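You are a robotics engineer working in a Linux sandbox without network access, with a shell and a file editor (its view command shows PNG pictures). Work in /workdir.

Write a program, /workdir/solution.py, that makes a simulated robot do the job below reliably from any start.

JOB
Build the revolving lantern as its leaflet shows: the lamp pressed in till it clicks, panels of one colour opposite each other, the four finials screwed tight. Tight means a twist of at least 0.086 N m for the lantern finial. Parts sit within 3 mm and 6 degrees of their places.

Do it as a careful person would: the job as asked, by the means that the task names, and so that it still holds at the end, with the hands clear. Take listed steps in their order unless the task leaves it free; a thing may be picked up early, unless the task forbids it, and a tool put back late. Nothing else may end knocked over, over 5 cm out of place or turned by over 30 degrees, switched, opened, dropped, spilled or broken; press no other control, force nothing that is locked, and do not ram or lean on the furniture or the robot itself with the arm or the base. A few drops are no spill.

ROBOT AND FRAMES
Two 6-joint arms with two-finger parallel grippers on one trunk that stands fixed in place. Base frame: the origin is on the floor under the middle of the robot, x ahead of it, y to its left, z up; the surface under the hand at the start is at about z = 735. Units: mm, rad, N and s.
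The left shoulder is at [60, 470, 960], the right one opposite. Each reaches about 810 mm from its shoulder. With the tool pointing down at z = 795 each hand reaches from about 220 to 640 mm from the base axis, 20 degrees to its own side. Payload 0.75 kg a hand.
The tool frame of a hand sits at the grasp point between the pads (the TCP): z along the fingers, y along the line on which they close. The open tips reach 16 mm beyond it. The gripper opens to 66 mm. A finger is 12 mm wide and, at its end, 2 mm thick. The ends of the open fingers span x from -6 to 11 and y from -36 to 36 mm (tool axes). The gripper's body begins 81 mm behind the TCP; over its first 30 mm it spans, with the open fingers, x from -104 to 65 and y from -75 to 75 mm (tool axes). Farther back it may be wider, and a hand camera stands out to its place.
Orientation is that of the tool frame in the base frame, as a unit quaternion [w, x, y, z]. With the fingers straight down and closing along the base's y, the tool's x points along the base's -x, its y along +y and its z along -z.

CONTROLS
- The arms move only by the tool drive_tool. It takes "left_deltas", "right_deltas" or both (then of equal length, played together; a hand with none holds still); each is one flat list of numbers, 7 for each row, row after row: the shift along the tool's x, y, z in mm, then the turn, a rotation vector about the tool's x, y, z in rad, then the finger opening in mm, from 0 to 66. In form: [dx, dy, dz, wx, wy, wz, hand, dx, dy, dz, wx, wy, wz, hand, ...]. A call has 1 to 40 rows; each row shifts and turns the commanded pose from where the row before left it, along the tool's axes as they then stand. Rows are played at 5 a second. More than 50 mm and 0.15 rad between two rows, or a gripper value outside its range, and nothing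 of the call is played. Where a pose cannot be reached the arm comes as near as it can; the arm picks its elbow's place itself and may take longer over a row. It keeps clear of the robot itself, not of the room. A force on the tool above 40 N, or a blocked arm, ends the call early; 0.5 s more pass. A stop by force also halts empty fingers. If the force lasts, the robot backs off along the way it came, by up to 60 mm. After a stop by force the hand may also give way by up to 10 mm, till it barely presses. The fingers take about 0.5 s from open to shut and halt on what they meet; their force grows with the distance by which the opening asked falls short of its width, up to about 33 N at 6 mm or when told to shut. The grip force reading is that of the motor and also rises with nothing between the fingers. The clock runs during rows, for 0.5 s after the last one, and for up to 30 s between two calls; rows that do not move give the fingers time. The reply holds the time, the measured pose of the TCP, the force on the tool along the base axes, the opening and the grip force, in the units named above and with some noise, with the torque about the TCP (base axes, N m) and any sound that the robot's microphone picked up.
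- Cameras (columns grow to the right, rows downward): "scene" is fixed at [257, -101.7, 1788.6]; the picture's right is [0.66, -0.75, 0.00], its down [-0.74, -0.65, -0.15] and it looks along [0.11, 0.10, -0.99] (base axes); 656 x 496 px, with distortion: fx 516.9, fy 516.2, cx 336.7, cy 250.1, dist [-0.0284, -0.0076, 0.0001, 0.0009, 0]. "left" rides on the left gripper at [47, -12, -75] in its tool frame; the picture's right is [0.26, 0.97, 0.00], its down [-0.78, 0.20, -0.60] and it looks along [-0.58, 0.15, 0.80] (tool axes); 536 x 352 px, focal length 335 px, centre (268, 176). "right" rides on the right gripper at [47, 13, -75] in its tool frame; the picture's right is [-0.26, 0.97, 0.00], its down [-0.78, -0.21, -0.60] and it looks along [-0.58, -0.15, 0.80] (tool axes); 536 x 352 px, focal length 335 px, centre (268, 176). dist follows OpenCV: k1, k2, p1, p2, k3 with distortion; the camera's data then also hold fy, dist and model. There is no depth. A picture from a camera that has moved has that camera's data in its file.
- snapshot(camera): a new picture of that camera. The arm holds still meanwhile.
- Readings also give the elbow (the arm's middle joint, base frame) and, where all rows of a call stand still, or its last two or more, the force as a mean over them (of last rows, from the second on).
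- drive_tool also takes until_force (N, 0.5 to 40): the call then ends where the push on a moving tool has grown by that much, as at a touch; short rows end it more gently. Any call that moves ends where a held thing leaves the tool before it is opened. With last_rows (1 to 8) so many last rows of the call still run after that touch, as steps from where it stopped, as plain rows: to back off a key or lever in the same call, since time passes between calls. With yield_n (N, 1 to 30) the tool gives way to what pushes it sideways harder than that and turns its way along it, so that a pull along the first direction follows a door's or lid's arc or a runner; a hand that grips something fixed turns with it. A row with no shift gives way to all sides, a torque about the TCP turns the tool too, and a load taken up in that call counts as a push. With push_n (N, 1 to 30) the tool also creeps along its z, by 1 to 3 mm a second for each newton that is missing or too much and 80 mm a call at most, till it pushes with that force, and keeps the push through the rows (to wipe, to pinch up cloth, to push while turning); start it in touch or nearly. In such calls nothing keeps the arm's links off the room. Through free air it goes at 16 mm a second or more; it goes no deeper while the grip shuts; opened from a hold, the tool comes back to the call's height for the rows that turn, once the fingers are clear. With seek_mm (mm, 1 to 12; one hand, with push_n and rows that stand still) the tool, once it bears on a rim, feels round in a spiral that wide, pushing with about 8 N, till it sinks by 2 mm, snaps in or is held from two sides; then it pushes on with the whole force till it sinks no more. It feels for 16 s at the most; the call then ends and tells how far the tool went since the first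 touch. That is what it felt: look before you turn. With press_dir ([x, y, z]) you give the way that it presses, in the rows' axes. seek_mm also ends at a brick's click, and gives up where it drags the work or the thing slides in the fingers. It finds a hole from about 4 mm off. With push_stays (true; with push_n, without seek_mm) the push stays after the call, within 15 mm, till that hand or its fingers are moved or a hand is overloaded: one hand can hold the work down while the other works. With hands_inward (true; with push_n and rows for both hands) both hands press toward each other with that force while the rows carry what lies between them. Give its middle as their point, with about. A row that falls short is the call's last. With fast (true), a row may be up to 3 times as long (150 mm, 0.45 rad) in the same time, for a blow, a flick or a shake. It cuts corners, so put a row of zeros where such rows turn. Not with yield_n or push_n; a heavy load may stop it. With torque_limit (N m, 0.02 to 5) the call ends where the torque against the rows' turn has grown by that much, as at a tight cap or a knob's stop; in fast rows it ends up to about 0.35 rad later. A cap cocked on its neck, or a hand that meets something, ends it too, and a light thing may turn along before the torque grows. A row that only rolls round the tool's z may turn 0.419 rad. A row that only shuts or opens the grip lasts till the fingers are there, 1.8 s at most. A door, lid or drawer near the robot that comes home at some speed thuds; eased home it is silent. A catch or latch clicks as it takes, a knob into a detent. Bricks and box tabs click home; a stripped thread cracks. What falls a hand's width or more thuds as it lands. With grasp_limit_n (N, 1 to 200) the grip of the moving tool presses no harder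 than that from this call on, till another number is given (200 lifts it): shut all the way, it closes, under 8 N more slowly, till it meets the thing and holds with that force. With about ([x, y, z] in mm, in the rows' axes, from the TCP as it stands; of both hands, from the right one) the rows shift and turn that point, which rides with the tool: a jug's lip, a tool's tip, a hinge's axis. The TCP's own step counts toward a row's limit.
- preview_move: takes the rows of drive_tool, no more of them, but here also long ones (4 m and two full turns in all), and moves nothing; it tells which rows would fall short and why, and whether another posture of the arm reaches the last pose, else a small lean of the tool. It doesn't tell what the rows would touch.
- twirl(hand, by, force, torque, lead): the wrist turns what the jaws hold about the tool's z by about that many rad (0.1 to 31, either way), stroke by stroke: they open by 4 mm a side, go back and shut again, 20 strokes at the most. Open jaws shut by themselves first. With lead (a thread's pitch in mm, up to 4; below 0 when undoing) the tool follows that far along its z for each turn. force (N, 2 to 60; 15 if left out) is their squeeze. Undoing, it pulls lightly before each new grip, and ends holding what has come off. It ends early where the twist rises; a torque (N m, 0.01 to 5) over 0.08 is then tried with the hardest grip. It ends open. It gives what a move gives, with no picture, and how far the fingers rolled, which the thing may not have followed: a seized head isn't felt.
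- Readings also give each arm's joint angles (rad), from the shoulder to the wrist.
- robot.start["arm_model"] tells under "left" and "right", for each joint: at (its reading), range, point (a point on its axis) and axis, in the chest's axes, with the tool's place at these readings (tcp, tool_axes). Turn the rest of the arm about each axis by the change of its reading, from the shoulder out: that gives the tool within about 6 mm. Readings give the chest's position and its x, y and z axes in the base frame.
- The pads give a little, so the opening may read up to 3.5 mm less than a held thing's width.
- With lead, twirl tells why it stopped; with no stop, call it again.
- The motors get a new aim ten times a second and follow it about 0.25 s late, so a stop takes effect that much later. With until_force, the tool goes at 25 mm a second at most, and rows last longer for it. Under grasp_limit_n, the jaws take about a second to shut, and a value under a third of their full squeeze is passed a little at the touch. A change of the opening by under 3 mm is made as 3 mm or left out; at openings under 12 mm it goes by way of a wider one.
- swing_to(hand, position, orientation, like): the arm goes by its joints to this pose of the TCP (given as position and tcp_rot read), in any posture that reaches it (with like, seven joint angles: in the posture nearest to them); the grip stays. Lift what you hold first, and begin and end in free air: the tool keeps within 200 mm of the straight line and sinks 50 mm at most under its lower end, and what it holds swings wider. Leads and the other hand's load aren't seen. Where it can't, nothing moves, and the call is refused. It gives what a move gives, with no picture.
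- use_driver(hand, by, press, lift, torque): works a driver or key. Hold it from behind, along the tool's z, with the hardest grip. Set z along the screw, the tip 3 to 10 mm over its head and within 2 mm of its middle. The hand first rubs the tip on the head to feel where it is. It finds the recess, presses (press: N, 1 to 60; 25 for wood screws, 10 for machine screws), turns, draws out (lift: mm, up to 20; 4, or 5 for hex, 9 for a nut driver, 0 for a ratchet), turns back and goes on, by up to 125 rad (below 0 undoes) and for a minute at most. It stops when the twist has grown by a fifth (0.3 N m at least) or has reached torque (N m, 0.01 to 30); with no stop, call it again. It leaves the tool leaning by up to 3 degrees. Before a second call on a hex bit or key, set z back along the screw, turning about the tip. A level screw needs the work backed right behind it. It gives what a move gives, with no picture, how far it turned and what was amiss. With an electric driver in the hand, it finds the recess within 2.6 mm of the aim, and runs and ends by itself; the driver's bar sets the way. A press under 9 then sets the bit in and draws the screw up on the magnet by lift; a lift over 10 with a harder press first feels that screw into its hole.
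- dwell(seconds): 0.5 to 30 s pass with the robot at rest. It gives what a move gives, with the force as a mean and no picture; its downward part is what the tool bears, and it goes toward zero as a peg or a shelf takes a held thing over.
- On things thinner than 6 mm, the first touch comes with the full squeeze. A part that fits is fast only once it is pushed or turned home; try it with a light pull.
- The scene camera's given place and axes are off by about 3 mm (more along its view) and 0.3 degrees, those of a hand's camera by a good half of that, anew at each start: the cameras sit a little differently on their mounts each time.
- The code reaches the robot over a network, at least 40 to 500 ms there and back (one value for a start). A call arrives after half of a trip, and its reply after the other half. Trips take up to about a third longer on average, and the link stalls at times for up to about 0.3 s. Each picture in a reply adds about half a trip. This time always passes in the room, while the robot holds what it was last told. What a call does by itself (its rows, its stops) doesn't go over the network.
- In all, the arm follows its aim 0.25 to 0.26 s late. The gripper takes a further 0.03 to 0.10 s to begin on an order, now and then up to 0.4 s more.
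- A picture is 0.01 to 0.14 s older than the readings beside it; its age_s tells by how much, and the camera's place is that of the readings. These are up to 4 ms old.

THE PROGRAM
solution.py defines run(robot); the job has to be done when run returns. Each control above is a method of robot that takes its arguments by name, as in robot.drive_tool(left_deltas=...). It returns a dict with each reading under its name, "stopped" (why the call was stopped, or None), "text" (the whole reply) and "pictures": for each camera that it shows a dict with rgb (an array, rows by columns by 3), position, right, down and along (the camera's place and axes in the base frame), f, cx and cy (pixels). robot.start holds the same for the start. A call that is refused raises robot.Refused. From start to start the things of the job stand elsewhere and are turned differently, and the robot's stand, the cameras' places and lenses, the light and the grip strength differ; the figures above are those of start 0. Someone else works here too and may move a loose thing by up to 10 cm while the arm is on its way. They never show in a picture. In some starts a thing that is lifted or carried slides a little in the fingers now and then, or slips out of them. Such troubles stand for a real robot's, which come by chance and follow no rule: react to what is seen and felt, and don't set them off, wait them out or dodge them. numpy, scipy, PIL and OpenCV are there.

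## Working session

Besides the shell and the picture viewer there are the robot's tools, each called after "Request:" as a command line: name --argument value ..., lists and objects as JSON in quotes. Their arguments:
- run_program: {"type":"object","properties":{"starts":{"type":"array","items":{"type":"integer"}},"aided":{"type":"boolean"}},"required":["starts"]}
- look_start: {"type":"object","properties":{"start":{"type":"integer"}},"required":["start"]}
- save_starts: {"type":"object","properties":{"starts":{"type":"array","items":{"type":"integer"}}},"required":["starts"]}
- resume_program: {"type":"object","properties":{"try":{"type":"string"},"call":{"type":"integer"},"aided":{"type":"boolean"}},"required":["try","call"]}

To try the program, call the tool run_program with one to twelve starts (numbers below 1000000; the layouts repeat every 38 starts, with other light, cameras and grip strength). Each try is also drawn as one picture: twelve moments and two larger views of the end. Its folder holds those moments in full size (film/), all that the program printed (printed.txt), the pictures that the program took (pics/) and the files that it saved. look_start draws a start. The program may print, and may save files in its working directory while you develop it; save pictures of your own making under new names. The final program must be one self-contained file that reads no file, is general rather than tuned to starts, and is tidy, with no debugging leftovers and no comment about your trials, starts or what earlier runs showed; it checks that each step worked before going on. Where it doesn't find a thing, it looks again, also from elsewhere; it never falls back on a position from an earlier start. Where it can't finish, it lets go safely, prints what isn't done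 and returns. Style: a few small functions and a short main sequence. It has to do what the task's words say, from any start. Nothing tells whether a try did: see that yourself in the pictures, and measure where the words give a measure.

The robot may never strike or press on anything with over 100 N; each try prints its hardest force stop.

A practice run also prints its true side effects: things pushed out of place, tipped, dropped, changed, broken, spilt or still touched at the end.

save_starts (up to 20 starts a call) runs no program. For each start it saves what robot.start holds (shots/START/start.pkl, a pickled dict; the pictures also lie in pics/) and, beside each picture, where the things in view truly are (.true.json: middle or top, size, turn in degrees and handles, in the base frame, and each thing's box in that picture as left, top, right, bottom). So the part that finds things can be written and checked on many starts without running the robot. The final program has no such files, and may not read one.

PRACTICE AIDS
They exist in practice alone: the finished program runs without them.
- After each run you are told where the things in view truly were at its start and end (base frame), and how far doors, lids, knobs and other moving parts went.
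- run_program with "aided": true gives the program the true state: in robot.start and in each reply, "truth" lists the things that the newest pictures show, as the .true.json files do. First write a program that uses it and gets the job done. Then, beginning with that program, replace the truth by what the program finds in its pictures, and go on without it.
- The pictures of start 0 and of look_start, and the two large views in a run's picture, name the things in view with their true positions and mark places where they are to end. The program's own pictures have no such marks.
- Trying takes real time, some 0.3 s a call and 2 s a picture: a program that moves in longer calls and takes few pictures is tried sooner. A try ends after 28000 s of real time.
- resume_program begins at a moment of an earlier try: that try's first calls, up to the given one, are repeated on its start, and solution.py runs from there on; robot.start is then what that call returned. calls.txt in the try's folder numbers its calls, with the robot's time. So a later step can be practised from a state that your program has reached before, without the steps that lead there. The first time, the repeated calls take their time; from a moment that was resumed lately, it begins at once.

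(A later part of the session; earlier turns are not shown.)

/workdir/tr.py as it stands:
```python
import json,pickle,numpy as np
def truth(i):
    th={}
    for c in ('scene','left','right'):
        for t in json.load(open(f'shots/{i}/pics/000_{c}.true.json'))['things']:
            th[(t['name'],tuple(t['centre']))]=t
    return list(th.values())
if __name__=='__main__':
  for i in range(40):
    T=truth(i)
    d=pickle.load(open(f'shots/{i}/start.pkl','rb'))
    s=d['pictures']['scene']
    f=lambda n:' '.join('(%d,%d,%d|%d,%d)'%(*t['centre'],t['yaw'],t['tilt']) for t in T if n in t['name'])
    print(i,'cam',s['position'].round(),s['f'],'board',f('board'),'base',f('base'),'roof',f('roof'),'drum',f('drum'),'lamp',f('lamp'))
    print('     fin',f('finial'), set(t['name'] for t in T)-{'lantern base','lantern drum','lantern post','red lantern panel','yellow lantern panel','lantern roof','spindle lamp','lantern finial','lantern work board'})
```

View /workdir/v/a.png

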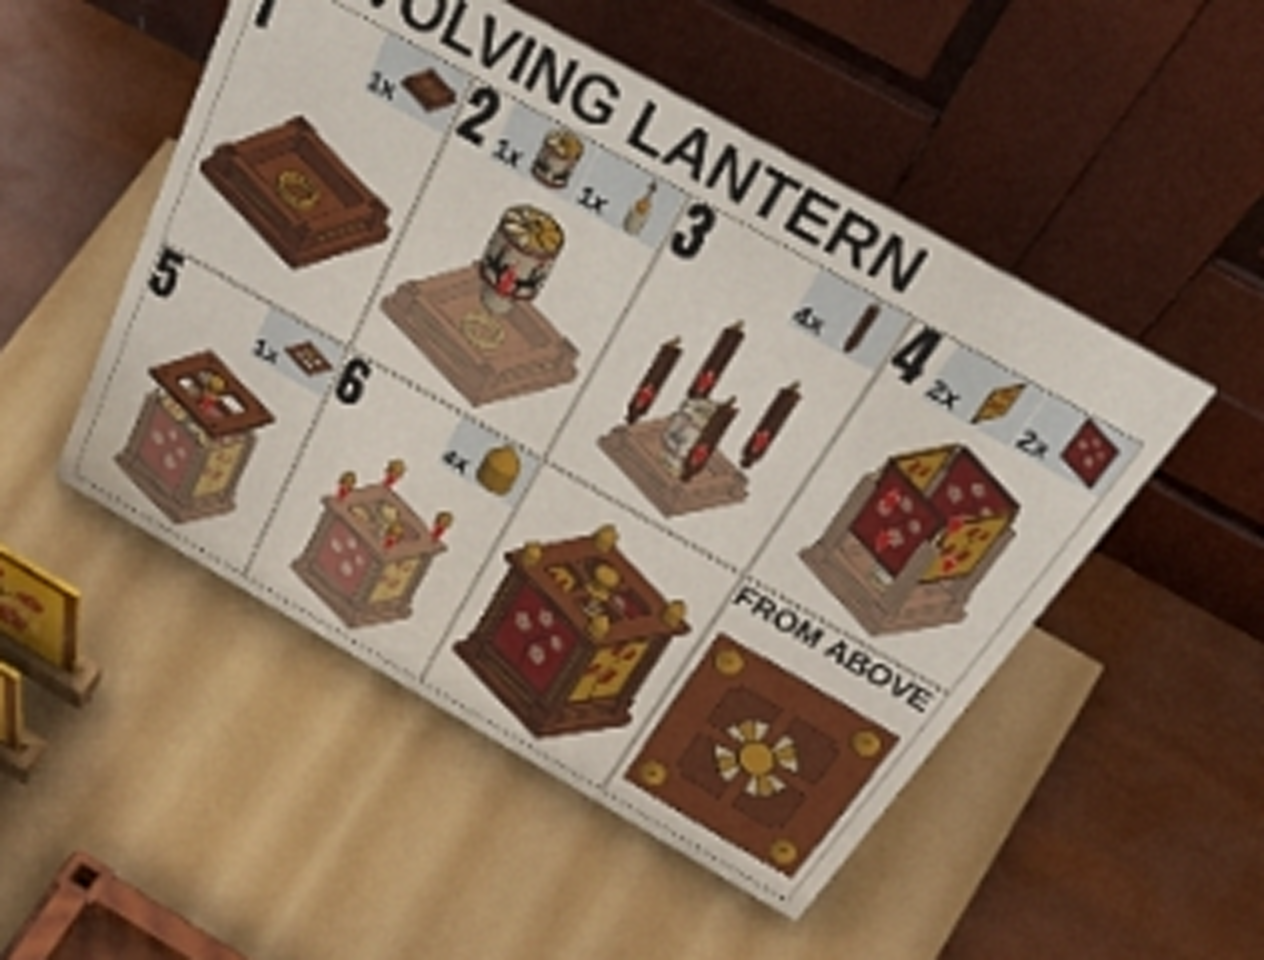

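```bash
cd /workdir; python3 - <<'E'
from tr import *
for i in range(38):
    T=truth(i)
    f=lambda n:' '.join('%s(%d,%d|%d,%d)'%(t['name'][0],*t['centre'][:2],t['yaw'],t['tilt']) for t in sorted(T,key=lambda t:t['centre'][0 if n=='panel' else 1]) if n in t['name'])
    if i%2==0 or i>30: print(i,f('post'),'|',f('panel'))
print({(t['name'],tuple(t['size'])) for i in range(38) for t in truth(i)})
E
cat > solution.py <<'E'
import numpy as np, pickle, os, sys, time
from scipy.spatial.transform import Rotation as Rot
def pose(r,h):
    q=r[h+'_tcp_rot']; return np.array(r[h+'_position'],float), Rot.from_quat([q[1],q[2],q[3],q[0]]).as_matrix()
def run(robot):
    print(os.getcwd(), os.path.exists('/workdir/tr.py'), sys.version, os.cpu_count(), [a for a in dir(robot) if not a.startswith('_')])
    print(robot.start.keys()); print(robot.start.get('truth')[:2])
    def show(r,h='right'):
        print(r['time_s'],r[h+'_position'],r[h+'_tcp_rot'],r[h+'_contact_force'],r[h+'_joint angles'],r['stopped'],list(r.get('pictures',{})))
    t=time.time()
    r=robot.drive_tool(right_deltas=[0,0,0,0,0,0,66]); print(r['text']); print(r.keys()); show(r); print(time.time()-t)
    for i in range(3):
        r=robot.drive_tool(right_deltas=[0,0,0,0,0,0,66]); show(r)
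    for d in ([0,0,20],[0,0,20],[0,0,-20],[0,0,-20],[-20,0,0],[-20,0,0],[1,0,0],[1,0,0],[1,0,0],[1,0,0],[1,0,0],[1,0,0],[1,0,0],[1,0,0],[0,1,0],[0,1,0],[0,1,0],[0,1,0],[0,1,0],[0,1,0],[0,-1,0],[0,-1,0],[0,-1,0],[0,-1,0],[0,-1,0],[0,-1,0]):
        r=robot.drive_tool(right_deltas=d+[0,0,0,66]); print(d,end=' '); show(r)
    print(time.time()-t)
    r=robot.snapshot(camera='right'); print(r['text']); print(r.keys()); print(time.time()-t)
    r=robot.preview_move(right_deltas=[-300,0,0,0,0,0,66]); print(r)
    r=robot.swing_to(hand='right',position=[330,-330,1000],orientation=[0,0,1,0]); print(r['text'])
    r=robot.dwell(seconds=1); print(r['text'])
E
```

```text
0 l(319,55|-88,0) l(317,105|-88,0) l(316,155|-88,0) l(314,205|-88,0) | r(419,148|-88,2) r(467,150|-88,2) y(515,151|-88,2) y(563,152|-88,2)
2 l(364,55|-90,0) l(365,105|-90,0) l(365,155|-90,0) l(365,205|-90,0) | r(468,144|-90,2) r(516,144|-90,2) y(564,144|-90,2) y(612,144|-90,2)
4 l(406,102|-91,0) l(407,152|-91,0) l(407,202|-91,0) l(408,252|-91,0) | r(511,191|-91,2) r(559,190|-91,2) y(607,190|-91,2) y(655,189|-91,2)
6 l(359,25|-88,0) l(357,75|-88,0) l(356,125|-88,0) l(355,175|-88,0) | r(460,117|-88,2) r(508,119|-88,2) y(556,120|-88,2) y(604,121|-88,2)
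8 l(410,85|-90,0) l(410,135|-90,0) l(410,185|-90,0) l(410,235|-90,0) | r(513,175|-90,2) r(561,175|-90,2) y(609,175|-90,2) y(657,175|-90,2)
10 l(333,92|-91,0) l(334,142|-91,0) l(335,192|-91,0) l(336,242|-91,0) | r(438,180|-91,2) r(486,179|-91,2) y(534,178|-91,2) y(582,177|-91,2)
12 l(369,56|-88,0) l(368,106|-88,0) l(366,156|-88,0) l(365,206|-88,0) | r(470,149|-88,2) r(518,150|-88,2) y(566,152|-88,2) y(614,153|-88,2)
14 l(315,62|-89,0) l(314,112|-89,0) l(313,162|-89,0) l(313,212|-89,0) | r(417,154|-89,2) r(465,155|-89,2) y(513,155|-89,2) y(561,156|-89,2)
16 l(410,3|-88,0) l(408,53|-88,0) l(407,103|-88,0) l(406,153|-88,0) | r(511,96|-88,2) r(559,97|-88,2) y(607,98|-88,2) y(655,100|-88,2)
18 l(302,89|-90,0) l(302,139|-90,0) l(302,189|-90,0) l(302,239|-90,0) | r(406,179|-90,2) r(454,179|-90,2) y(502,179|-90,2) y(550,179|-90,2)
20 l(330,20|-88,0) l(329,69|-88,0) l(327,119|-88,0) l(326,169|-88,0) | r(431,113|-88,2) r(479,114|-88,2) y(527,116|-88,2) y(575,118|-88,2)
22 l(388,49|-89,0) l(387,99|-89,0) l(387,149|-89,0) l(386,199|-89,0) | r(490,140|-89,2) r(538,141|-89,2) y(586,141|-89,2) y(634,142|-89,2)
24 l(371,-32|-87,0) l(368,18|-87,0) l(365,68|-87,0) l(362,118|-87,0) | r(469,64|-87,2) r(517,67|-87,2) y(565,70|-87,2) y(613,73|-87,2)
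26 l(313,114|-87,0) l(311,164|-87,0) l(308,214|-87,0) l(306,264|-87,0) | r(412,209|-87,2) r(460,211|-87,2) y(508,213|-87,2) y(556,215|-87,2)
28 l(330,62|-93,0) l(333,112|-93,0) l(336,162|-93,0) l(338,212|-93,0) | r(438,146|-93,2) r(486,143|-93,2) y(534,140|-93,2) y(582,137|-93,2)
30 l(413,39|-87,0) l(411,89|-87,0) l(408,139|-87,0) l(405,189|-87,0) | r(511,135|-87,2) r(559,137|-87,2) y(607,140|-87,2) y(655,143|-87,2)
31 l(310,46|-90,0) l(310,96|-90,0) l(310,146|-90,0) l(310,196|-90,0) | r(413,136|-90,2) r(461,136|-90,2) y(509,137|-90,2) y(557,137|-90,2)
32 l(410,85|-90,0) l(410,135|-90,0) l(410,185|-90,0) l(410,235|-90,0) | r(513,175|-90,2) r(561,175|-90,2) y(609,175|-90,2) y(657,175|-90,2)
33 l(362,2|-89,0) l(361,52|-89,0) l(361,102|-89,0) l(360,152|-89,0) | r(464,93|-89,2) r(512,94|-89,2) y(560,95|-89,2) y(608,95|-89,2)
34 l(365,29|-89,0) l(364,78|-89,0) l(363,128|-89,0) l(362,178|-89,0) | r(466,120|-89,2) r(514,121|-89,2) y(562,122|-89,2) y(610,123|-89,2)
35 l(315,41|-90,0) l(315,91|-90,0) l(315,141|-90,0) l(315,191|-90,0) | r(418,131|-90,2) r(466,131|-90,2) y(514,132|-90,2) y(562,132|-90,2)
36 l(332,34|-93,0) l(334,84|-93,0) l(337,134|-93,0) l(340,184|-93,0) | r(440,118|-93,2) r(488,116|-93,2) y(536,113|-93,2) y(583,110|-93,2)
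37 l(310,-15|-90,0) l(310,35|-90,0) l(310,85|-90,0) l(310,135|-90,0) | r(413,75|-90,2) r(461,75|-90,2) y(509,75|-90,2) y(557,75|-90,2)
{('lantern finial', (19.0, 19.0, 25.0)), ('lantern roof', (130.0, 130.0, 32.0)), ('red lantern panel', (93.0, 3.0, 103.0)), ('yellow lantern panel', (93.0, 3.0, 103.0)), ('lantern base', (130.0, 130.0, 31.0)), ('lantern post', (16.0, 16.0, 139.0)), ('lantern work board', (550.0, 620.0, 29.0)), ('lantern drum', (54.0, 54.0, 63.0)), ('spindle lamp', (28.0, 28.0, 97.0))}
```

Request:
run_program --starts '[0]' --aided true

```text
start 0: the program ran to its end; ended at 35 s after 34 calls; force stops 0; side effects: none; picture: runs/004_start0/film.png
truly, at the start (base frame, mm): lantern base middle [438.0, -57.0, 759.0], turned 101.0 degrees; lantern drum middle [302.0, -241.0, 775.0], turned -69.0 degrees; lantern post middle [314.0, 205.0, 815.0], turned -88.0 degrees; lantern post middle [316.0, 155.0, 815.0], turned -88.0 degrees; lantern post middle [317.0, 105.0, 815.0], turned -88.0 degrees; lantern post middle [319.0, 55.0, 815.0], turned -88.0 degrees; red lantern panel middle [419.0, 148.0, 795.0], turned -88.0 degrees; yellow lantern panel middle [515.0, 151.0, 795.0], turned -88.0 degrees; red lantern panel middle [467.0, 150.0, 795.0], turned -88.0 degrees; yellow lantern panel middle [563.0, 152.0, 795.0], turned -88.0 degrees; lantern roof middle [555.0, -274.0, 760.0], turned 97.0 degrees; spindle lamp middle [371.0, 122.0, 758.0], turned -115.0 degrees; lantern finial middle [350.0, -174.0, 753.0], turned 50.0 degrees; lantern finial middle [617.0, -156.0, 753.0], turned 111.0 degrees; lantern finial middle [614.0, -111.0, 753.0], turned 147.0 degrees; lantern work board middle [557.0, -33.0, 749.0],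 turned -88.0 degrees
truly, at the end (base frame, mm): lantern base middle [438.0, -57.0, 759.0], turned 101.0 degrees; lantern drum middle [302.0, -241.0, 775.0], turned -69.0 degrees; lantern post middle [314.0, 205.0, 815.0], turned -88.0 degrees; lantern post middle [316.0, 155.0, 815.0], turned -88.0 degrees; lantern post middle [317.0, 105.0, 815.0], turned -88.0 degrees; lantern post middle [319.0, 55.0, 815.0], turned -88.0 degrees; red lantern panel middle [419.0, 148.0, 795.0], turned -88.0 degrees; yellow lantern panel middle [515.0, 151.0, 795.0], turned -88.0 degrees; red lantern panel middle [467.0, 150.0, 795.0], turned -88.0 degrees; yellow lantern panel middle [563.0, 152.0, 795.0], turned -88.0 degrees; lantern roof middle [555.0, -274.0, 760.0], turned 97.0 degrees; spindle lamp middle [371.0, 122.0, 758.0], turned -115.0 degrees; lantern finial middle [350.0, -174.0, 753.0], turned 50.0 degrees; lantern finial middle [285.0, -145.0, 753.0], turned 110.0 degrees; lantern finial middle [617.0, -156.0, 753.0], turned 111.0 degrees; lantern finial middle [614.0, -111.0, 753.0], turned 147.0 degrees
63.0, 152.0, 795.0], 'size': [93.0, 3.0, 103.0], 'yaw': -88.0, 'tilt': 2, 'foot_top_z': [744.0, 847.0]}, {'name': 'lantern roof', 'centre': [555.0, -274.0, 760.0], 'size': [130.0, 130.0, 32.0], 'yaw': 97.0, 'tilt': 0, 'foot_top_z': [744.0, 776.0]}, {'name': 'spindle lamp', 'centre': [371.0, 122.0, 758.0], 'size': [28.0, 28.0, 97.0], 'yaw': -115.0, 'tilt': 90, 'foot_top_z': [744.0, 772.0]}, {'name': 'lantern finial', 'centre': [350.0, -174.0, 753.0], 'size': [19.0, 19.0, 25.0], 'yaw': 50.0, 'tilt': 90, 'foot_top_z': [744.0, 763.0]}, {'name': 'lantern finial', 'centre': [617.0, -156.0, 753.0], 'size': [19.0, 19.0, 25.0], 'yaw': 111.0, 'tilt': 90, 'foot_top_z':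 [744.0, 763.0]}, {'name': 'lantern finial', 'centre': [614.0, -111.0, 753.0], 'size': [19.0, 19.0, 25.0], 'yaw': 147.0, 'tilt': 90, 'foot_top_z': [744.0, 763.0]}, {'name': 'lantern work board', 'centre': [557.0, -33.0, 749.0], 'size': [550.0, 620.0, 29.0], 'yaw': -88.0, 'tilt': 0, 'foot_top_z': [735.0, 764.0]}], 'pictures': {}}
time_s: 33.3
left_position: [362.9, 207.5, 1013.4]
left_tcp_rot: [-0.01, 0.001, 1.0, 0.008]
left_contact_force: [0.3, 0.5, -0.5]
left_moment: [0.0, 0.0, 0.02]
left_grip_width: 66.0
left_gripper_force: 0.1
left_joint angles: [0.714, 0.164, 0.0, 1.518, 0.002, 1.484, 0.71]
left_elbow: [141.0, 400.0, 1246.0]
right_position: [329.6, -328.6, 994.7]
right_tcp_rot: [-0.01, -0.002, 1.0, -0.004]
right_contact_force: [5.0, 3.0, 0.4]
right_moment: [0.01, 0.07, -0.06]
right_grip_width: 66.0
right_gripper_force: 0.0
right_joint angles: [0.483, -0.138, 0.0, 1.95, 0.002, 1.354, 0.476]
right_elbow: [76.0, -462.0, 1265.1]
chest position: [-0.0, -0.0, 959.9]
chest axes: [[1.0, 0.0, 0.0], [0.0, 1.0, 0.0], [0.0, 0.0, 1.0]]
time_s: 35.1
left_position: [362.9, 207.5, 1013.4]
left_tcp_rot: [-0.01, 0.001, 1.0, 0.008]
left_contact_force: [-0.4, 0.9, -0.7]
left_mean force: [-0.65, 0.52, -0.16]
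left_moment: [0.0, -0.05, 0.01]
left_grip_width: 66.0
left_gripper_force: 0.0
left_joint angles: [0.714, 0.164, 0.0, 1.518, 0.002, 1.484, 0.71]
left_elbow: [141.0, 400.0, 1246.0]
right_position: [329.2, -328.9, 994.3]
right_tcp_rot: [-0.01, -0.003, 1.0, -0.005]
right_contact_force: [4.0, 3.5, 1.0]
right_mean force: [4.41, 3.37, 1.15]
right_moment: [-0.01, 0.05, -0.08]
right_grip_width: 66.0
right_gripper_force: 0.0
right_joint angles: [0.482, -0.14, 0.0, 1.951, 0.002, 1.353, 0.476]
right_elbow: [74.8, -462.1, 1265.1]
chest position: [-0.0, -0.0, 959.9]
chest axes: [[1.0, 0.0, 0.0], [0.0, 1.0, 0.0], [0.0, 0.0, 1.0]]
```

```bash
cd /workdir; ls -R runs/004_start0; cut -c1-420 runs/004_start0/printed.txt | head -110; cat runs/004_start0/calls.txt | cut -c1-150 | tail -5
```

```text
runs/004_start0:
calls.txt
film
film.png
pics
printed.txt
solution.py

runs/004_start0/film:
00_0s.png
01_5s.png
02_5s.png
03_10s.png
04_15s.png
05_15s.png
06_20s.png
07_20s.png
08_25s.png
09_31s.png
10_31s.png
11_35s.png

runs/004_start0/pics:
000_left.json
000_left.png
000_right.json
000_right.png
000_scene.json
000_scene.png
037_right.json
037_right.png
/workdir/runs/004_start0 True 3.13.15 (main, Aug  5 2026, 12:25:43) [GCC 15.3.0] 2 ['Refused', 'start']
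dict_keys(['stopped', 'text', 'time_s', 'left_position', 'left_tcp_rot', 'left_contact_force', 'left_moment', 'left_grip_width', 'left_gripper_force', 'left_joint angles', 'left_elbow', 'right_position', 'right_tcp_rot', 'right_contact_force', 'right_moment', 'right_grip_width', 'right_gripper_force', 'right_joint angles', 'right_elbow', 'chest position', 'chest axes', 'truth', 'pictures', 'arm_model'])
[{'name': 'lantern base', 'centre': [438.0, -57.0, 759.0], 'size': [130.0, 130.0, 31.0], 'yaw': 101.0, 'tilt': 0, 'foot_top_z': [744.0, 775.0]}, {'name': 'lantern drum', 'centre': [302.0, -241.0, 775.0], 'size': [54.0, 54.0, 63.0], 'yaw': -69.0, 'tilt': 0, 'foot_top_z': [744.0, 807.0]}]
time_s: 0.9
left_position: [361.9, 208.1, 1012.7]
left_tcp_rot: [-0.01, 0.001, 1.0, 0.009]
left_contact_force: [-3.7, 2.3, -2.2]
left_mean force: [-3.19, 2.76, -1.75]
left_moment: [-0.01, -0.08, -0.03]
left_grip_width: 66.0
left_gripper_force: 0.1
left_joint angles: [0.714, 0.161, 0.0, 1.524, 0.0, 1.484, 0.71]
left_elbow: [140.9, 400.0, 1246.7]
right_position: [265.4, -112.5, 1070.4]
right_tcp_rot: [-0.007, -0.003, 1.0, -0.01]
right_contact_force: [-0.5, -1.9, -1.4]
right_mean force: [-0.36, -0.94, -0.87]
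right_moment: [0.06, -0.08, -0.04]
right_grip_width: 66.0
right_gripper_force: 0.1
right_joint angles: [1.047, 0.201, 0.0, 1.276, 0.003, 1.688, 1.042]
right_elbow: [119.2, -368.1, 1242.1]
right joints allow a turn about the tool's z of: [1.92, -4.014]
chest position: [-0.0, -0.0, 959.9]
chest axes: [[1.0, 0.0, 0.0], [0.0, 1.0, 0.0], [0.0, 0.0, 1.0]]
dict_keys(['stopped', 'text', 'time_s', 'left_position', 'left_tcp_rot', 'left_contact_force', 'left_mean force', 'left_moment', 'left_grip_width', 'left_gripper_force', 'left_joint angles', 'left_elbow', 'right_position', 'right_tcp_rot', 'right_contact_force', 'right_mean force', 'right_moment', 'right_grip_width', 'right_gripper_force', 'right_joint angles', 'right_elbow', "right joints allow a turn about the tool
0.9 [265.4, -112.5, 1070.4] [-0.007, -0.003, 1.0, -0.01] [-0.5, -1.9, -1.4] [1.047, 0.201, 0.0, 1.276, 0.003, 1.688, 1.042] None []
0.5227315425872803
1.9 [265.4, -112.5, 1070.4] [-0.007, -0.003, 1.0, -0.01] [-1.6, -0.1, -1.2] [1.047, 0.201, 0.0, 1.276, 0.003, 1.688, 1.042] None []
3.0 [265.4, -112.5, 1070.4] [-0.007, -0.003, 1.0, -0.01] [-0.1, -1.6, -1.1] [1.047, 0.201, 0.0, 1.276, 0.003, 1.688, 1.042] None []
4.0 [265.4, -112.5, 1070.4] [-0.007, -0.003, 1.0, -0.01] [-0.1, -1.6, -1.2] [1.047, 0.201, 0.0, 1.276, 0.003, 1.688, 1.042] None []
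[0, 0, 20] 5.0 [266.3, -111.4, 1051.4] [-0.007, -0.003, 1.0, -0.009] [1.8, 3.0, 2.1] [1.047, 0.201, 0.0, 1.339, 0.003, 1.623, 1.042] None []
[0, 0, 20] 6.1 [265.7, -111.9, 1030.1] [-0.008, -0.003, 1.0, -0.011] [2.8, 4.4, 1.9] [1.047, 0.202, 0.0, 1.41, 0.003, 1.557, 1.042] None []
[0, 0, -20] 7.1 [264.6, -114.4, 1043.1] [-0.011, -0.003, 1.0, -0.017] [-0.1, -1.4, -3.4] [1.047, 0.201, 0.0, 1.367, 0.003, 1.613, 1.042] None []
[0, 0, -20] 8.1 [264.8, -114.4, 1064.6] [-0.01, -0.003, 1.0, -0.015] [-1.5, -2.5, -4.6] [1.047, 0.201, 0.0, 1.295, 0.002, 1.681, 1.042] None []
[-20, 0, 0] 9.2 [283.4, -113.9, 1070.3] [-0.007, -0.002, 1.0, -0.01] [-3.9, -6.1, -3.3] [1.011, 0.23, 0.0, 1.234, 0.002, 1.7, 1.007] None []
[-20, 0, 0] 10.2 [303.7, -114.0, 1070.6] [-0.007, -0.001, 1.0, -0.01] [-4.9, -7.7, -4.3] [0.97, 0.274, 0.0, 1.171, 0.002, 1.721, 0.967] None []
[1, 0, 0] 11.2 [304.2, -113.6, 1071.7] [-0.007, -0.002, 1.0, -0.009] [-4.2, -5.3, -3.3] [0.969, 0.276, 0.0, 1.164, 0.002, 1.724, 0.965] None []
[1, 0, 0] 12.2 [304.2, -113.5, 1071.8] [-0.007, -0.002, 1.0, -0.009] [-1.4, -3.9, -1.2] [0.969, 0.278, 0.0, 1.164, 0.002, 1.724, 0.965] None []
[1, 0, 0] 13.2 [304.4, -113.0, 1071.7] [-0.006, -0.002, 1.0, -0.008] [0.6, 1.6, 1.5] [0.97, 0.278, 0.0, 1.162, 0.002, 1.721, 0.965] None []
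[1, 0, 0] 14.2 [304.5, -112.9, 1071.6] [-0.006, -0.002, 1.0, -0.008] [2.3, 2.6, 2.7] [0.97, 0.278, 0.0, 1.164, 0.002, 1.721, 0.965] None []
[1, 0, 0] 15.2 [304.1, -113.0, 1070.4] [-0.006, -0.002, 1.0, -0.009] [4.1, 4.4, 3.5] [0.97, 0.278, 0.0, 1.168, 0.002, 1.719, 0.965] None []
[1, 0, 0] 16.2 [303.0, -112.6, 1069.6] [-0.007, -0.002, 1.0, -0.01] [4.7, 5.6, 2.1] [0.974, 0.278, 0.0, 1.171, 0.002, 1.717, 0.969] None []
[1, 0, 0] 17.3 [301.6, -111.9, 1067.8] [-0.008, -0.003, 1.0, -0.01] [5.0, 6.6, 2.3] [0.976, 0.278, 0.0, 1.176, 0.002, 1.716, 0.97] None []
[1, 0, 0] 18.3 [300.9, -112.3, 1067.0] [-0.009, -0.003, 1.0, -0.012] [5.6, 6.0, 3.7] [0.977, 0.276, 0.0, 1.18, 0.002, 1.716, 0.972] None []
[0, 1, 0] 19.3 [299.7, -111.8, 1066.8] [-0.009, -0.003, 1.0, -0.012] [2.7, 4.2, 1.5] [0.981, 0.276, 0.0, 1.18, 0.002, 1.716, 0.974] None []
[0, 1, 0] 20.3 [299.7, -111.8, 1066.8] [-0.009, -0.003, 1.0, -0.012] [0.8, 0.1, -0.9] [0.981, 0.276, 0.0, 1.18, 0.002, 1.716, 0.974] None []
[0, 1, 0] 21.3 [299.6, -111.7, 1066.9] [-0.009, -0.003, 1.0, -0.012] [0.1, -1.4, -0.6] [0.981, 0.276, 0.0, 1.18, 0.002, 1.716, 0.976] None []
[0, 1, 0] 22.3 [299.1, -111.1, 1067.2] [-0.009, -0.003, 1.0, -0.012] [-1.3, -2.0, -1.4] [0.983, 0.276, 0.0, 1.18, 0.002, 1.716, 0.977] None []
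[0, 1, 0] 23.3 [298.7, -110.9, 1067.7] [-0.009, -0.003, 1.0, -0.012] [-2.9, -5.0, -4.3] [0.984, 0.276, 0.0, 1.178, 0.002, 1.717, 0.977] None []
[0, 1, 0] 24.4 [298.0, -110.0, 1070.4] [-0.007, -0.003, 1.0, -0.01] [-4.9, -7.2, -3.8] [0.986, 0.276, 0.0, 1.169, 0.002, 1.721, 0.981] None []
[0, -1, 0] 25.4 [298.1, -109.8, 1070.6] [-0.007, -0.003, 1.0, -0.01] [-2.0, -3.2, -1.1] [0.986, 0.276, 0.0, 1.169, 0.002, 1.721, 0.981] None []
[0, -1, 0] 26.6 [298.1, -109.8, 1070.6] [-0.007, -0.003, 1.0, -0.01] [-0.7, -2.2, -1.0] [0.988, 0.276, 0.0, 1.169, 0.002, 1.721, 0.981] None []
[0, -1, 0] 27.6 [298.2, -109.5, 1070.6] [-0.006, -0.003, 1.0, -0.009] [2.3, 2.0, 1.6] [0.988, 0.276, 0.0, 1.168, 0.002, 1.719, 0.981] None []
[0, -1, 0] 28.6 [298.2, -109.5, 1070.5] [-0.007, -0.003, 1.0, -0.009] [1.4, 2.0, 2.0] [0.988, 0.276, 0.0, 1.169, 0.002, 1.719, 0.981] None []
[0, -1, 0] 29.6 [297.8, -109.9, 1067.7] [-0.008, -0.003, 1.0, -0.011] [4.4, 7.6, 3.5] [0.988, 0.276, 0.0, 1.178, 0.002, 1.716, 0.981] None []
[0, -1, 0] 30.7 [297.7, -110.0, 1067.6] [-0.008, -0.003, 1.0, -0.011] [2.9, 5.8, 2.4] [0.986, 0.276, 0.0, 1.178, 0.002, 1.716, 0.981] None []
17.777002811431885
taken
dict_keys(['stopped', 'text', 'taken', 'truth', 'pictures'])
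18.61447286605835
{'stopped': None, 'text': 'right hand would fall short: row 1 (row 1: joint 5 at its end (1 is at the shoulder); short by 167.0 mm and 0.0 rad; no clear posture reaches the last pose from here)', 'right hand would fall short': 'row 1 (row 1: joint 5 at its end (1 is at the shoulder); short by 167.0 mm and 0.0 rad; no clear posture reaches the last pose from here)', 'truth': [{'name': 'lantern base', 'centre': [438.0,
time_s: 33.3
left_position: [362.9, 207.5, 1013.4]
left_tcp_rot: [-0.01, 0.001, 1.0, 0.008]
left_contact_force: [0.3, 0.5, -0.5]
left_moment: [0.0, 0.0, 0.02]
left_grip_width: 66.0
left_gripper_force: 0.1
left_joint angles: [0.714, 0.164, 0.0, 1.518, 0.002, 1.484, 0.71]
left_elbow: [141.0, 400.0, 1246.0]
right_position: [329.6, -328.6, 994.7]
right_tcp_rot: [-0.01, -0.002, 1.0, -0.004]
right_contact_force: [5.0, 3.0, 0.4]
right_moment: [0.01, 0.07, -0.06]
right_grip_width: 66.0
right_gripper_force: 0.0
right_joint angles: [0.483, -0.138, 0.0, 1.95, 0.002, 1.354, 0.476]
right_elbow: [76.0, -462.0, 1265.1]
chest position: [-0.0, -0.0, 959.9]
chest axes: [[1.0, 0.0, 0.0], [0.0, 1.0, 0.0], [0.0, 0.0, 1.0]]
time_s: 35.1
left_position: [362.9, 207.5, 1013.4]
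left_tcp_rot: [-0.01, 0.001, 1.0, 0.008]
left_contact_force: [-0.4, 0.9, -0.7]
left_mean force: [-0.65, 0.52, -0.16]
left_moment: [0.0, -0.05, 0.01]
left_grip_width: 66.0
left_gripper_force: 0.0
left_joint angles: [0.714, 0.164, 0.0, 1.518, 0.002, 1.484, 0.71]
left_elbow: [141.0, 400.0, 1246.0]
right_position: [329.2, -328.9, 994.3]
right_tcp_rot: [-0.01, -0.003, 1.0, -0.005]
right_contact_force: [4.0, 3.5, 1.0]
right_mean force: [4.41, 3.37, 1.15]
right_moment: [-0.01, 0.05, -0.08]
right_grip_width: 66.0
right_gripper_force: 0.0
right_joint angles: [0.482, -0.14, 0.0, 1.951, 0.002, 1.353, 0.476]
right_elbow: [74.8, -462.1, 1265.1]
chest position: [-0.0, -0.0, 959.9]
chest axes: [[1.0, 0.0, 0.0], [0.0, 1.0, 0.0], [0.0, 0.0, 1.0]]
30 30.7 s drive_tool
31 31.0 s snapshot
32 31.5 s preview_move
33 33.3 s swing_to
34 35.1 s dwell
```

```bash
cd /workdir; cat > xl.py <<'E'
import numpy as np, pickle, os, sys, time, cv2
from scipy.spatial.transform import Rotation as Rot
def pose(r,h):
    q=r[h+'_tcp_rot']; return np.array(r[h+'_position'],float), Rot.from_quat([q[1],q[2],q[3],q[0]]).as_matrix()
def unit(v): v=np.array(v,float); return v/np.linalg.norm(v)
CAM={'left':(np.array([47,-12,-75.]),unit([-.58,.15,.8])),'right':(np.array([47,13,-75.]),unit([-.58,-.15,.8]))}
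def toolR(az,tilt,roll=0):
    """az: direction (deg) in which the camera looks; tilt>0 fingers point toward az"""
    D=np.diag([-1.,1,-1])
    return Rot.from_euler('z',az,degrees=True).as_matrix()@Rot.from_euler('y',-tilt,degrees=True).as_matrix()@D@Rot.from_euler('z',roll,degrees=True).as_matrix()
def quat(R):
    q=Rot.from_matrix(R).as_quat(); return [float(q[3]),*map(float,q[:3])]
class X:
    def __init__(s,robot):
        s.robot=robot; s.r=robot.start; s.log=[]; s.grip={h:s.r[h+'_grip_width'] for h in CAM}
        s.cmd={h:pose(s.r,h) for h in CAM}
    def swing(s,h,p,R,**k):
        try: s.r=s.robot.swing_to(hand=h,position=list(map(float,p)),orientation=quat(R),**k); s.cmd[h]=(np.array(p,float),R); return True
        except s.robot.Refused as e: print('refused',p,e); return False
    def move(s,h,p,R=None,g=None,step=30,astep=.12,hold=0,**k):
        p0,R0=s.cmd[h]; p=np.array(p,float); R=R0 if R is None else R
        if g is not None: s.grip[h]=g
        rv=Rot.from_matrix(R0.T@R).as_rotvec()
        n=int(max(1,np.ceil(np.linalg.norm(p-p0)/step),np.ceil(np.linalg.norm(rv)/astep)))
        rows=[]; Rc=R0
        for i in range(n):
            rows+=[*(Rc.T@(p-p0)/n),*(rv/n),s.grip[h]]; Rc=Rc@Rot.from_rotvec(rv/n).as_matrix()
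        rows+=[0,0,0,0,0,0,s.grip[h]]*hold
        s.r=s.robot.drive_tool(**{h+'_deltas':[float(x) for x in rows]},**k); s.cmd[h]=(p,R)
        if s.r['stopped']: print('STOP',s.r['stopped'])
        return s.r
    def snap(s,c,tag=''):
        r=s.robot.snapshot(camera=c); pic=r['pictures'][c]
        s.log.append(dict(tag=tag,cam=c,pic=pic,r={k:v for k,v in s.r.items() if k!='pictures'},cmd=dict(s.cmd),truth=r.get('truth')))
        cv2.imwrite('x%02d_%s.png'%(len(s.log)-1,tag),pic['rgb'][...,::-1])
        pickle.dump(s.log,open('log.pkl','wb')); return pic
    def look(s,h,target,dist,az,tilt,tag='',roll=0):
        R=toolR(az,tilt,roll); o,a=CAM[h]
        a=unit(a+0.0*np.array([-1,0,0]))
        p=np.array(target)-R@(o+a*dist)
        print(tag,p.round())
        if s.swing(h,p,R):
            s.r=s.robot.dwell(seconds=.5); s.snap(h,tag)
    def show(s,h,tag=''):
        p,R=pose(s.r,h); pc,Rc=s.cmd[h]
        print(tag,s.r['time_s'],'p',p,'err',(p-pc).round(1),np.degrees(Rot.from_matrix(R@Rc.T).as_rotvec()).round(1),'F',s.r[h+'_contact_force'],'M',s.r[h+'_moment'],'g',s.r[h+'_grip_width'],s.r[h+'_gripper_force'],s.r['stopped'],[ (k,v) for k,v in s.r.items() if 'sound' in k or 'heard' in k])
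E
cat > solution.py <<'E'
import sys; sys.path.insert(0,'/workdir')
from xl import *
def run(robot):
    x=X(robot)
    x.look('right',[438,-57,765],200,48,0,'base')
    x.look('right',[438,-57,765],160,48,-20,'base')
    x.look('right',[438,-57,765],150,30,10,'base')
    x.move('right',x.cmd['right'][0]+[0,0,80])
    x.look('right',[555,-274,755],190,22,0,'roof')
    x.look('right',[555,-274,755],150,22,20,'roof')
    x.move('right',x.cmd['right'][0]+[0,0,100])
    x.look('right',[302,-241,790],150,40,-20,'drum')
    x.look('right',[302,-241,780],150,40,25,'drum')
    x.move('right',x.cmd['right'][0]+[0,0,60])
    x.look('right',[350,-174,753],130,50,0,'fin')
    x.look('right',[350,-174,753],130,120,0,'fin')
    x.move('right',x.cmd['right'][0]+[0,0,100])
    x.look('right',[617,-156,753],135,30,25,'fin')
    x.move('right',x.cmd['right'][0]+[0,0,150])
    x.swing('right',[330,-330,1000],toolR(0,0))
    x.look('left',[314,205,880],135,-50,0,'post')
    x.look('left',[314,205,880],135,-50,-25,'post')
    x.look('left',[316,155,820],250,-45,20,'post')
    x.look('left',[371,122,760],260,-70,-20,'lamp')
    x.look('left',[419,148,830],160,-45,0,'panel')
    x.swing('left',[300,250,1050],toolR(-45,0))
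    x.snap('scene','scene')
E
```

```text
(no output)
```

Request:
run_program --starts '[0]'

```text
start 0: the program ran to its end; ended at 69 s after 53 calls; force stops 1, the hardest at 40 N; side effects: none; picture: runs/005_start0/film.png
truly, at the start (base frame, mm): lantern base middle [438.0, -57.0, 759.0], turned 101.0 degrees; lantern drum middle [302.0, -241.0, 775.0], turned -69.0 degrees; lantern post middle [314.0, 205.0, 815.0], turned -88.0 degrees; lantern post middle [316.0, 155.0, 815.0], turned -88.0 degrees; lantern post middle [317.0, 105.0, 815.0], turned -88.0 degrees; lantern post middle [319.0, 55.0, 815.0], turned -88.0 degrees; red lantern panel middle [419.0, 148.0, 795.0], turned -88.0 degrees; yellow lantern panel middle [515.0, 151.0, 795.0], turned -88.0 degrees; red lantern panel middle [467.0, 150.0, 795.0], turned -88.0 degrees; yellow lantern panel middle [563.0, 152.0, 795.0], turned -88.0 degrees; lantern roof middle [555.0, -274.0, 760.0], turned 97.0 degrees; spindle lamp middle [371.0, 122.0, 758.0], turned -115.0 degrees; lantern finial middle [350.0, -174.0, 753.0], turned 50.0 degrees; lantern finial middle [617.0, -156.0, 753.0], turned 111.0 degrees; lantern finial middle [614.0, -111.0, 753.0], turned 147.0 degrees; lantern work board middle [557.0, -33.0, 749.0], turned -88.0 degrees
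truly, at the end (base frame, mm): lantern base middle [422.0, -64.0, 759.0], turned 106.0 degrees; lantern drum middle [389.0, -253.0, 775.0], turned -96.0 degrees; lantern post middle [314.0, 205.0, 815.0], turned -88.0 degrees; lantern post middle [316.0, 155.0, 815.0], turned -89.0 degrees; lantern post middle [318.0, 105.0, 815.0], turned -88.0 degrees; lantern post middle [319.0, 55.0, 815.0], turned -88.0 degrees; red lantern panel middle [419.0, 148.0, 795.0], turned -88.0 degrees; yellow lantern panel middle [515.0, 151.0, 795.0], turned -88.0 degrees; red lantern panel middle [467.0, 150.0, 795.0], turned -88.0 degrees; yellow lantern panel middle [563.0, 153.0, 795.0], turned -88.0 degrees; lantern roof middle [555.0, -274.0, 760.0], turned 97.0 degrees; spindle lamp middle [369.0, 123.0, 758.0], turned 156.0 degrees; lantern finial middle [354.0, -173.0, 753.0], turned 11.0 degrees; lantern finial middle [342.0, -120.0, 753.0], turned -73.0 degrees; lantern finial middle [622.0, -155.0, 753.0], turned 11.0 degrees; lantern finial middle [614.0, -106.0, 753.0], turned 96.0 degrees
base [379. -97. 850.]
base [413. -68. 831.]
base [392. -72. 802.]
roof [ 491. -283.  832.]
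roof [ 502. -285.  784.]
drum [ 279. -248.  846.]
drum [ 253. -269.  804.]
fin [ 327. -192.  782.]
fin [ 359. -202.  782.]
fin [ 577. -171.  770.]
post [288. 224. 913.]
post [298. 211. 923.]
post [203. 232. 904.]
lamp [328. 162. 921.]
panel [378. 172. 883.]
```

```bash
cd /workdir; cat > mont.py <<'E'
import sys,cv2,numpy as np
def mont(files,out,cols=3,scale=1.0,label=True):
    ims=[]
    for f in files:
        im=cv2.imread(f) if isinstance(f,str) else f.copy()
        if scale!=1: im=cv2.resize(im,None,fx=scale,fy=scale,interpolation=cv2.INTER_CUBIC if scale>1 else cv2.INTER_AREA)
        if label and isinstance(f,str): cv2.putText(im,f.split('/')[-1][:-4],(3,14),0,.5,(0,255,0),1)
        ims.append(im)
    H=max(i.shape[0] for i in ims); W=max(i.shape[1] for i in ims)
    ims=[np.pad(i,((0,H-i.shape[0]),(0,W-i.shape[1]),(0,0))) for i in ims]
    cols=min(cols,len(ims))
    while len(ims)%cols: ims.append(np.zeros_like(ims[0]))
    cv2.imwrite(out,np.vstack([np.hstack(ims[i:i+cols]) for i in range(0,len(ims),cols)]))
if __name__=='__main__':
    mont(sys.argv[3:],'v/a.png',int(sys.argv[1]),float(sys.argv[2]))
E
python3 mont.py 3 1 runs/005_start0/x0[0-8]*.png; cp v/a.png v/b.png; python3 mont.py 3 1 runs/005_start0/x09*.png runs/005_start0/x1[0-4]*.png
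```

```text
(no output)
```

View /workdir/v/b.png

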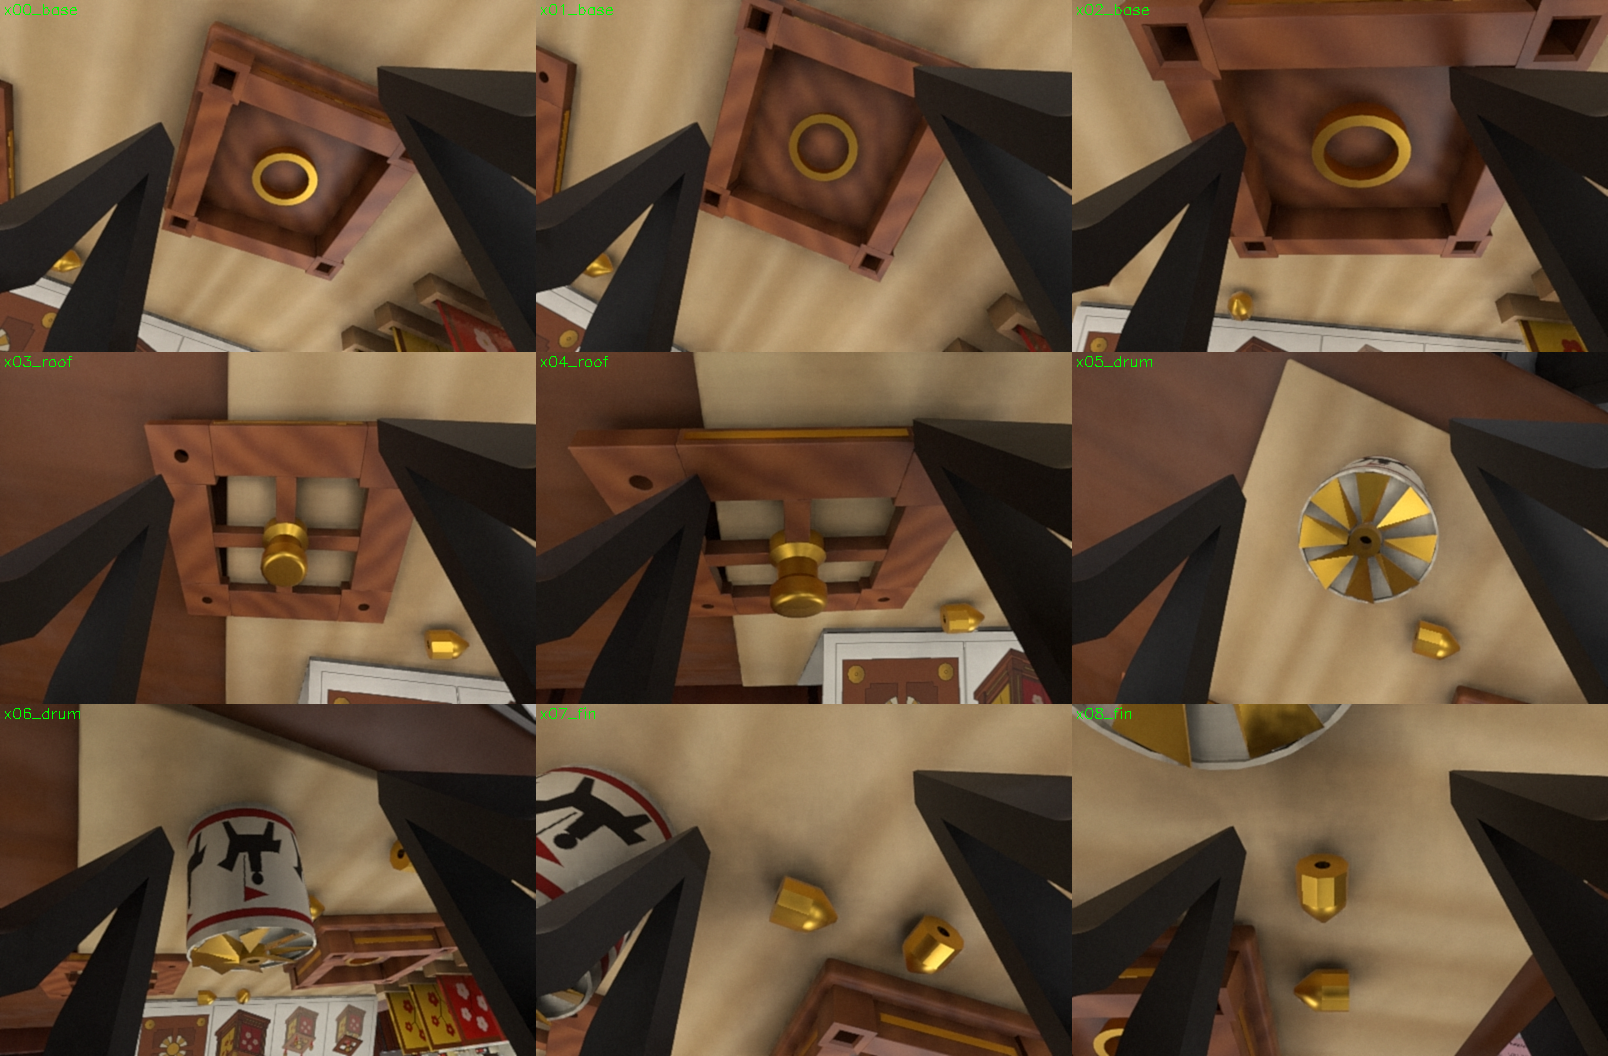

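View /workdir/v/a.png

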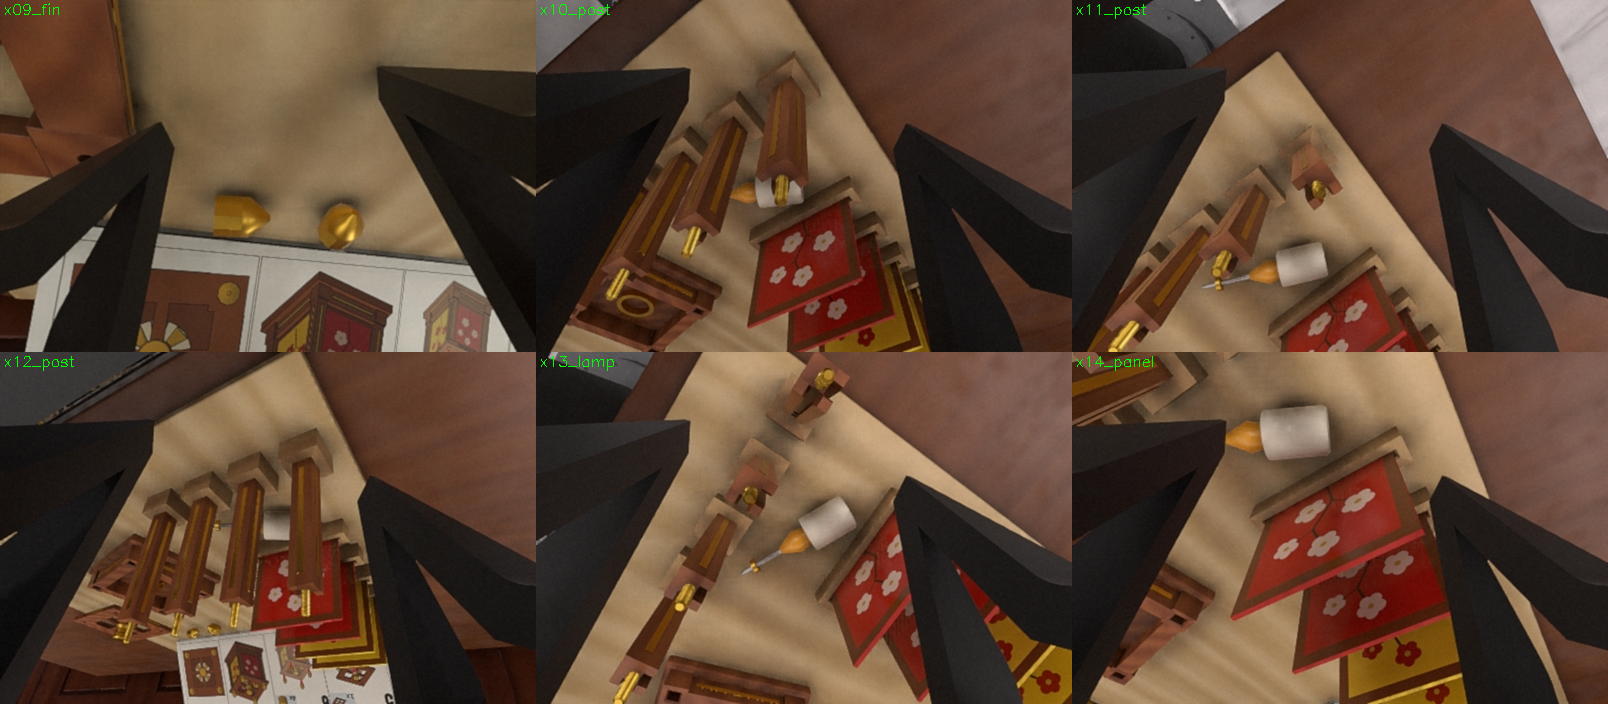

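```bash
cd /workdir; cat > crop.py <<'E'
import sys,cv2,numpy as np
from mont import mont
def crop(f,x,y,w,h,s,gamma=0.7,grid=True):
    im=cv2.imread(f) if isinstance(f,str) else f
    im=im[y:y+h,x:x+w]
    im=(255*(im/255.)**gamma).astype(np.uint8)
    im=cv2.resize(im,None,fx=s,fy=s,interpolation=cv2.INTER_CUBIC)
    if grid:
        for u in range((x//20+1)*20,x+w,20): cv2.line(im,(int((u-x+.5)*s),0),(int((u-x+.5)*s),6),(0,255,0)); cv2.putText(im,str(u),(int((u-x)*s)-8,17),0,.35,(0,255,0))
        for v in range((y//20+1)*20,y+h,20): cv2.line(im,(0,int((v-y+.5)*s)),(6,int((v-y+.5)*s)),(0,255,0)); cv2.putText(im,str(v),(8,int((v-y)*s)+5),0,.35,(0,255,0))
    return im
E
python3 - <<'E'
from crop import *
d='runs/005_start0/'
mont([crop(d+'x02_base.png',40,0,160,110,4),crop(d+'x00_base.png',170,10,160,110,4),crop(d+'x07_fin.png',220,242,160,110,4),crop(d+'x13_lamp.png',170,0,160,110,4),crop(d+'x13_lamp.png',130,110,200,137,3.2),crop(d+'x11_post.png',120,110,160,110,4)],'v/a.png',2)
E
```

```text
(no output)
```

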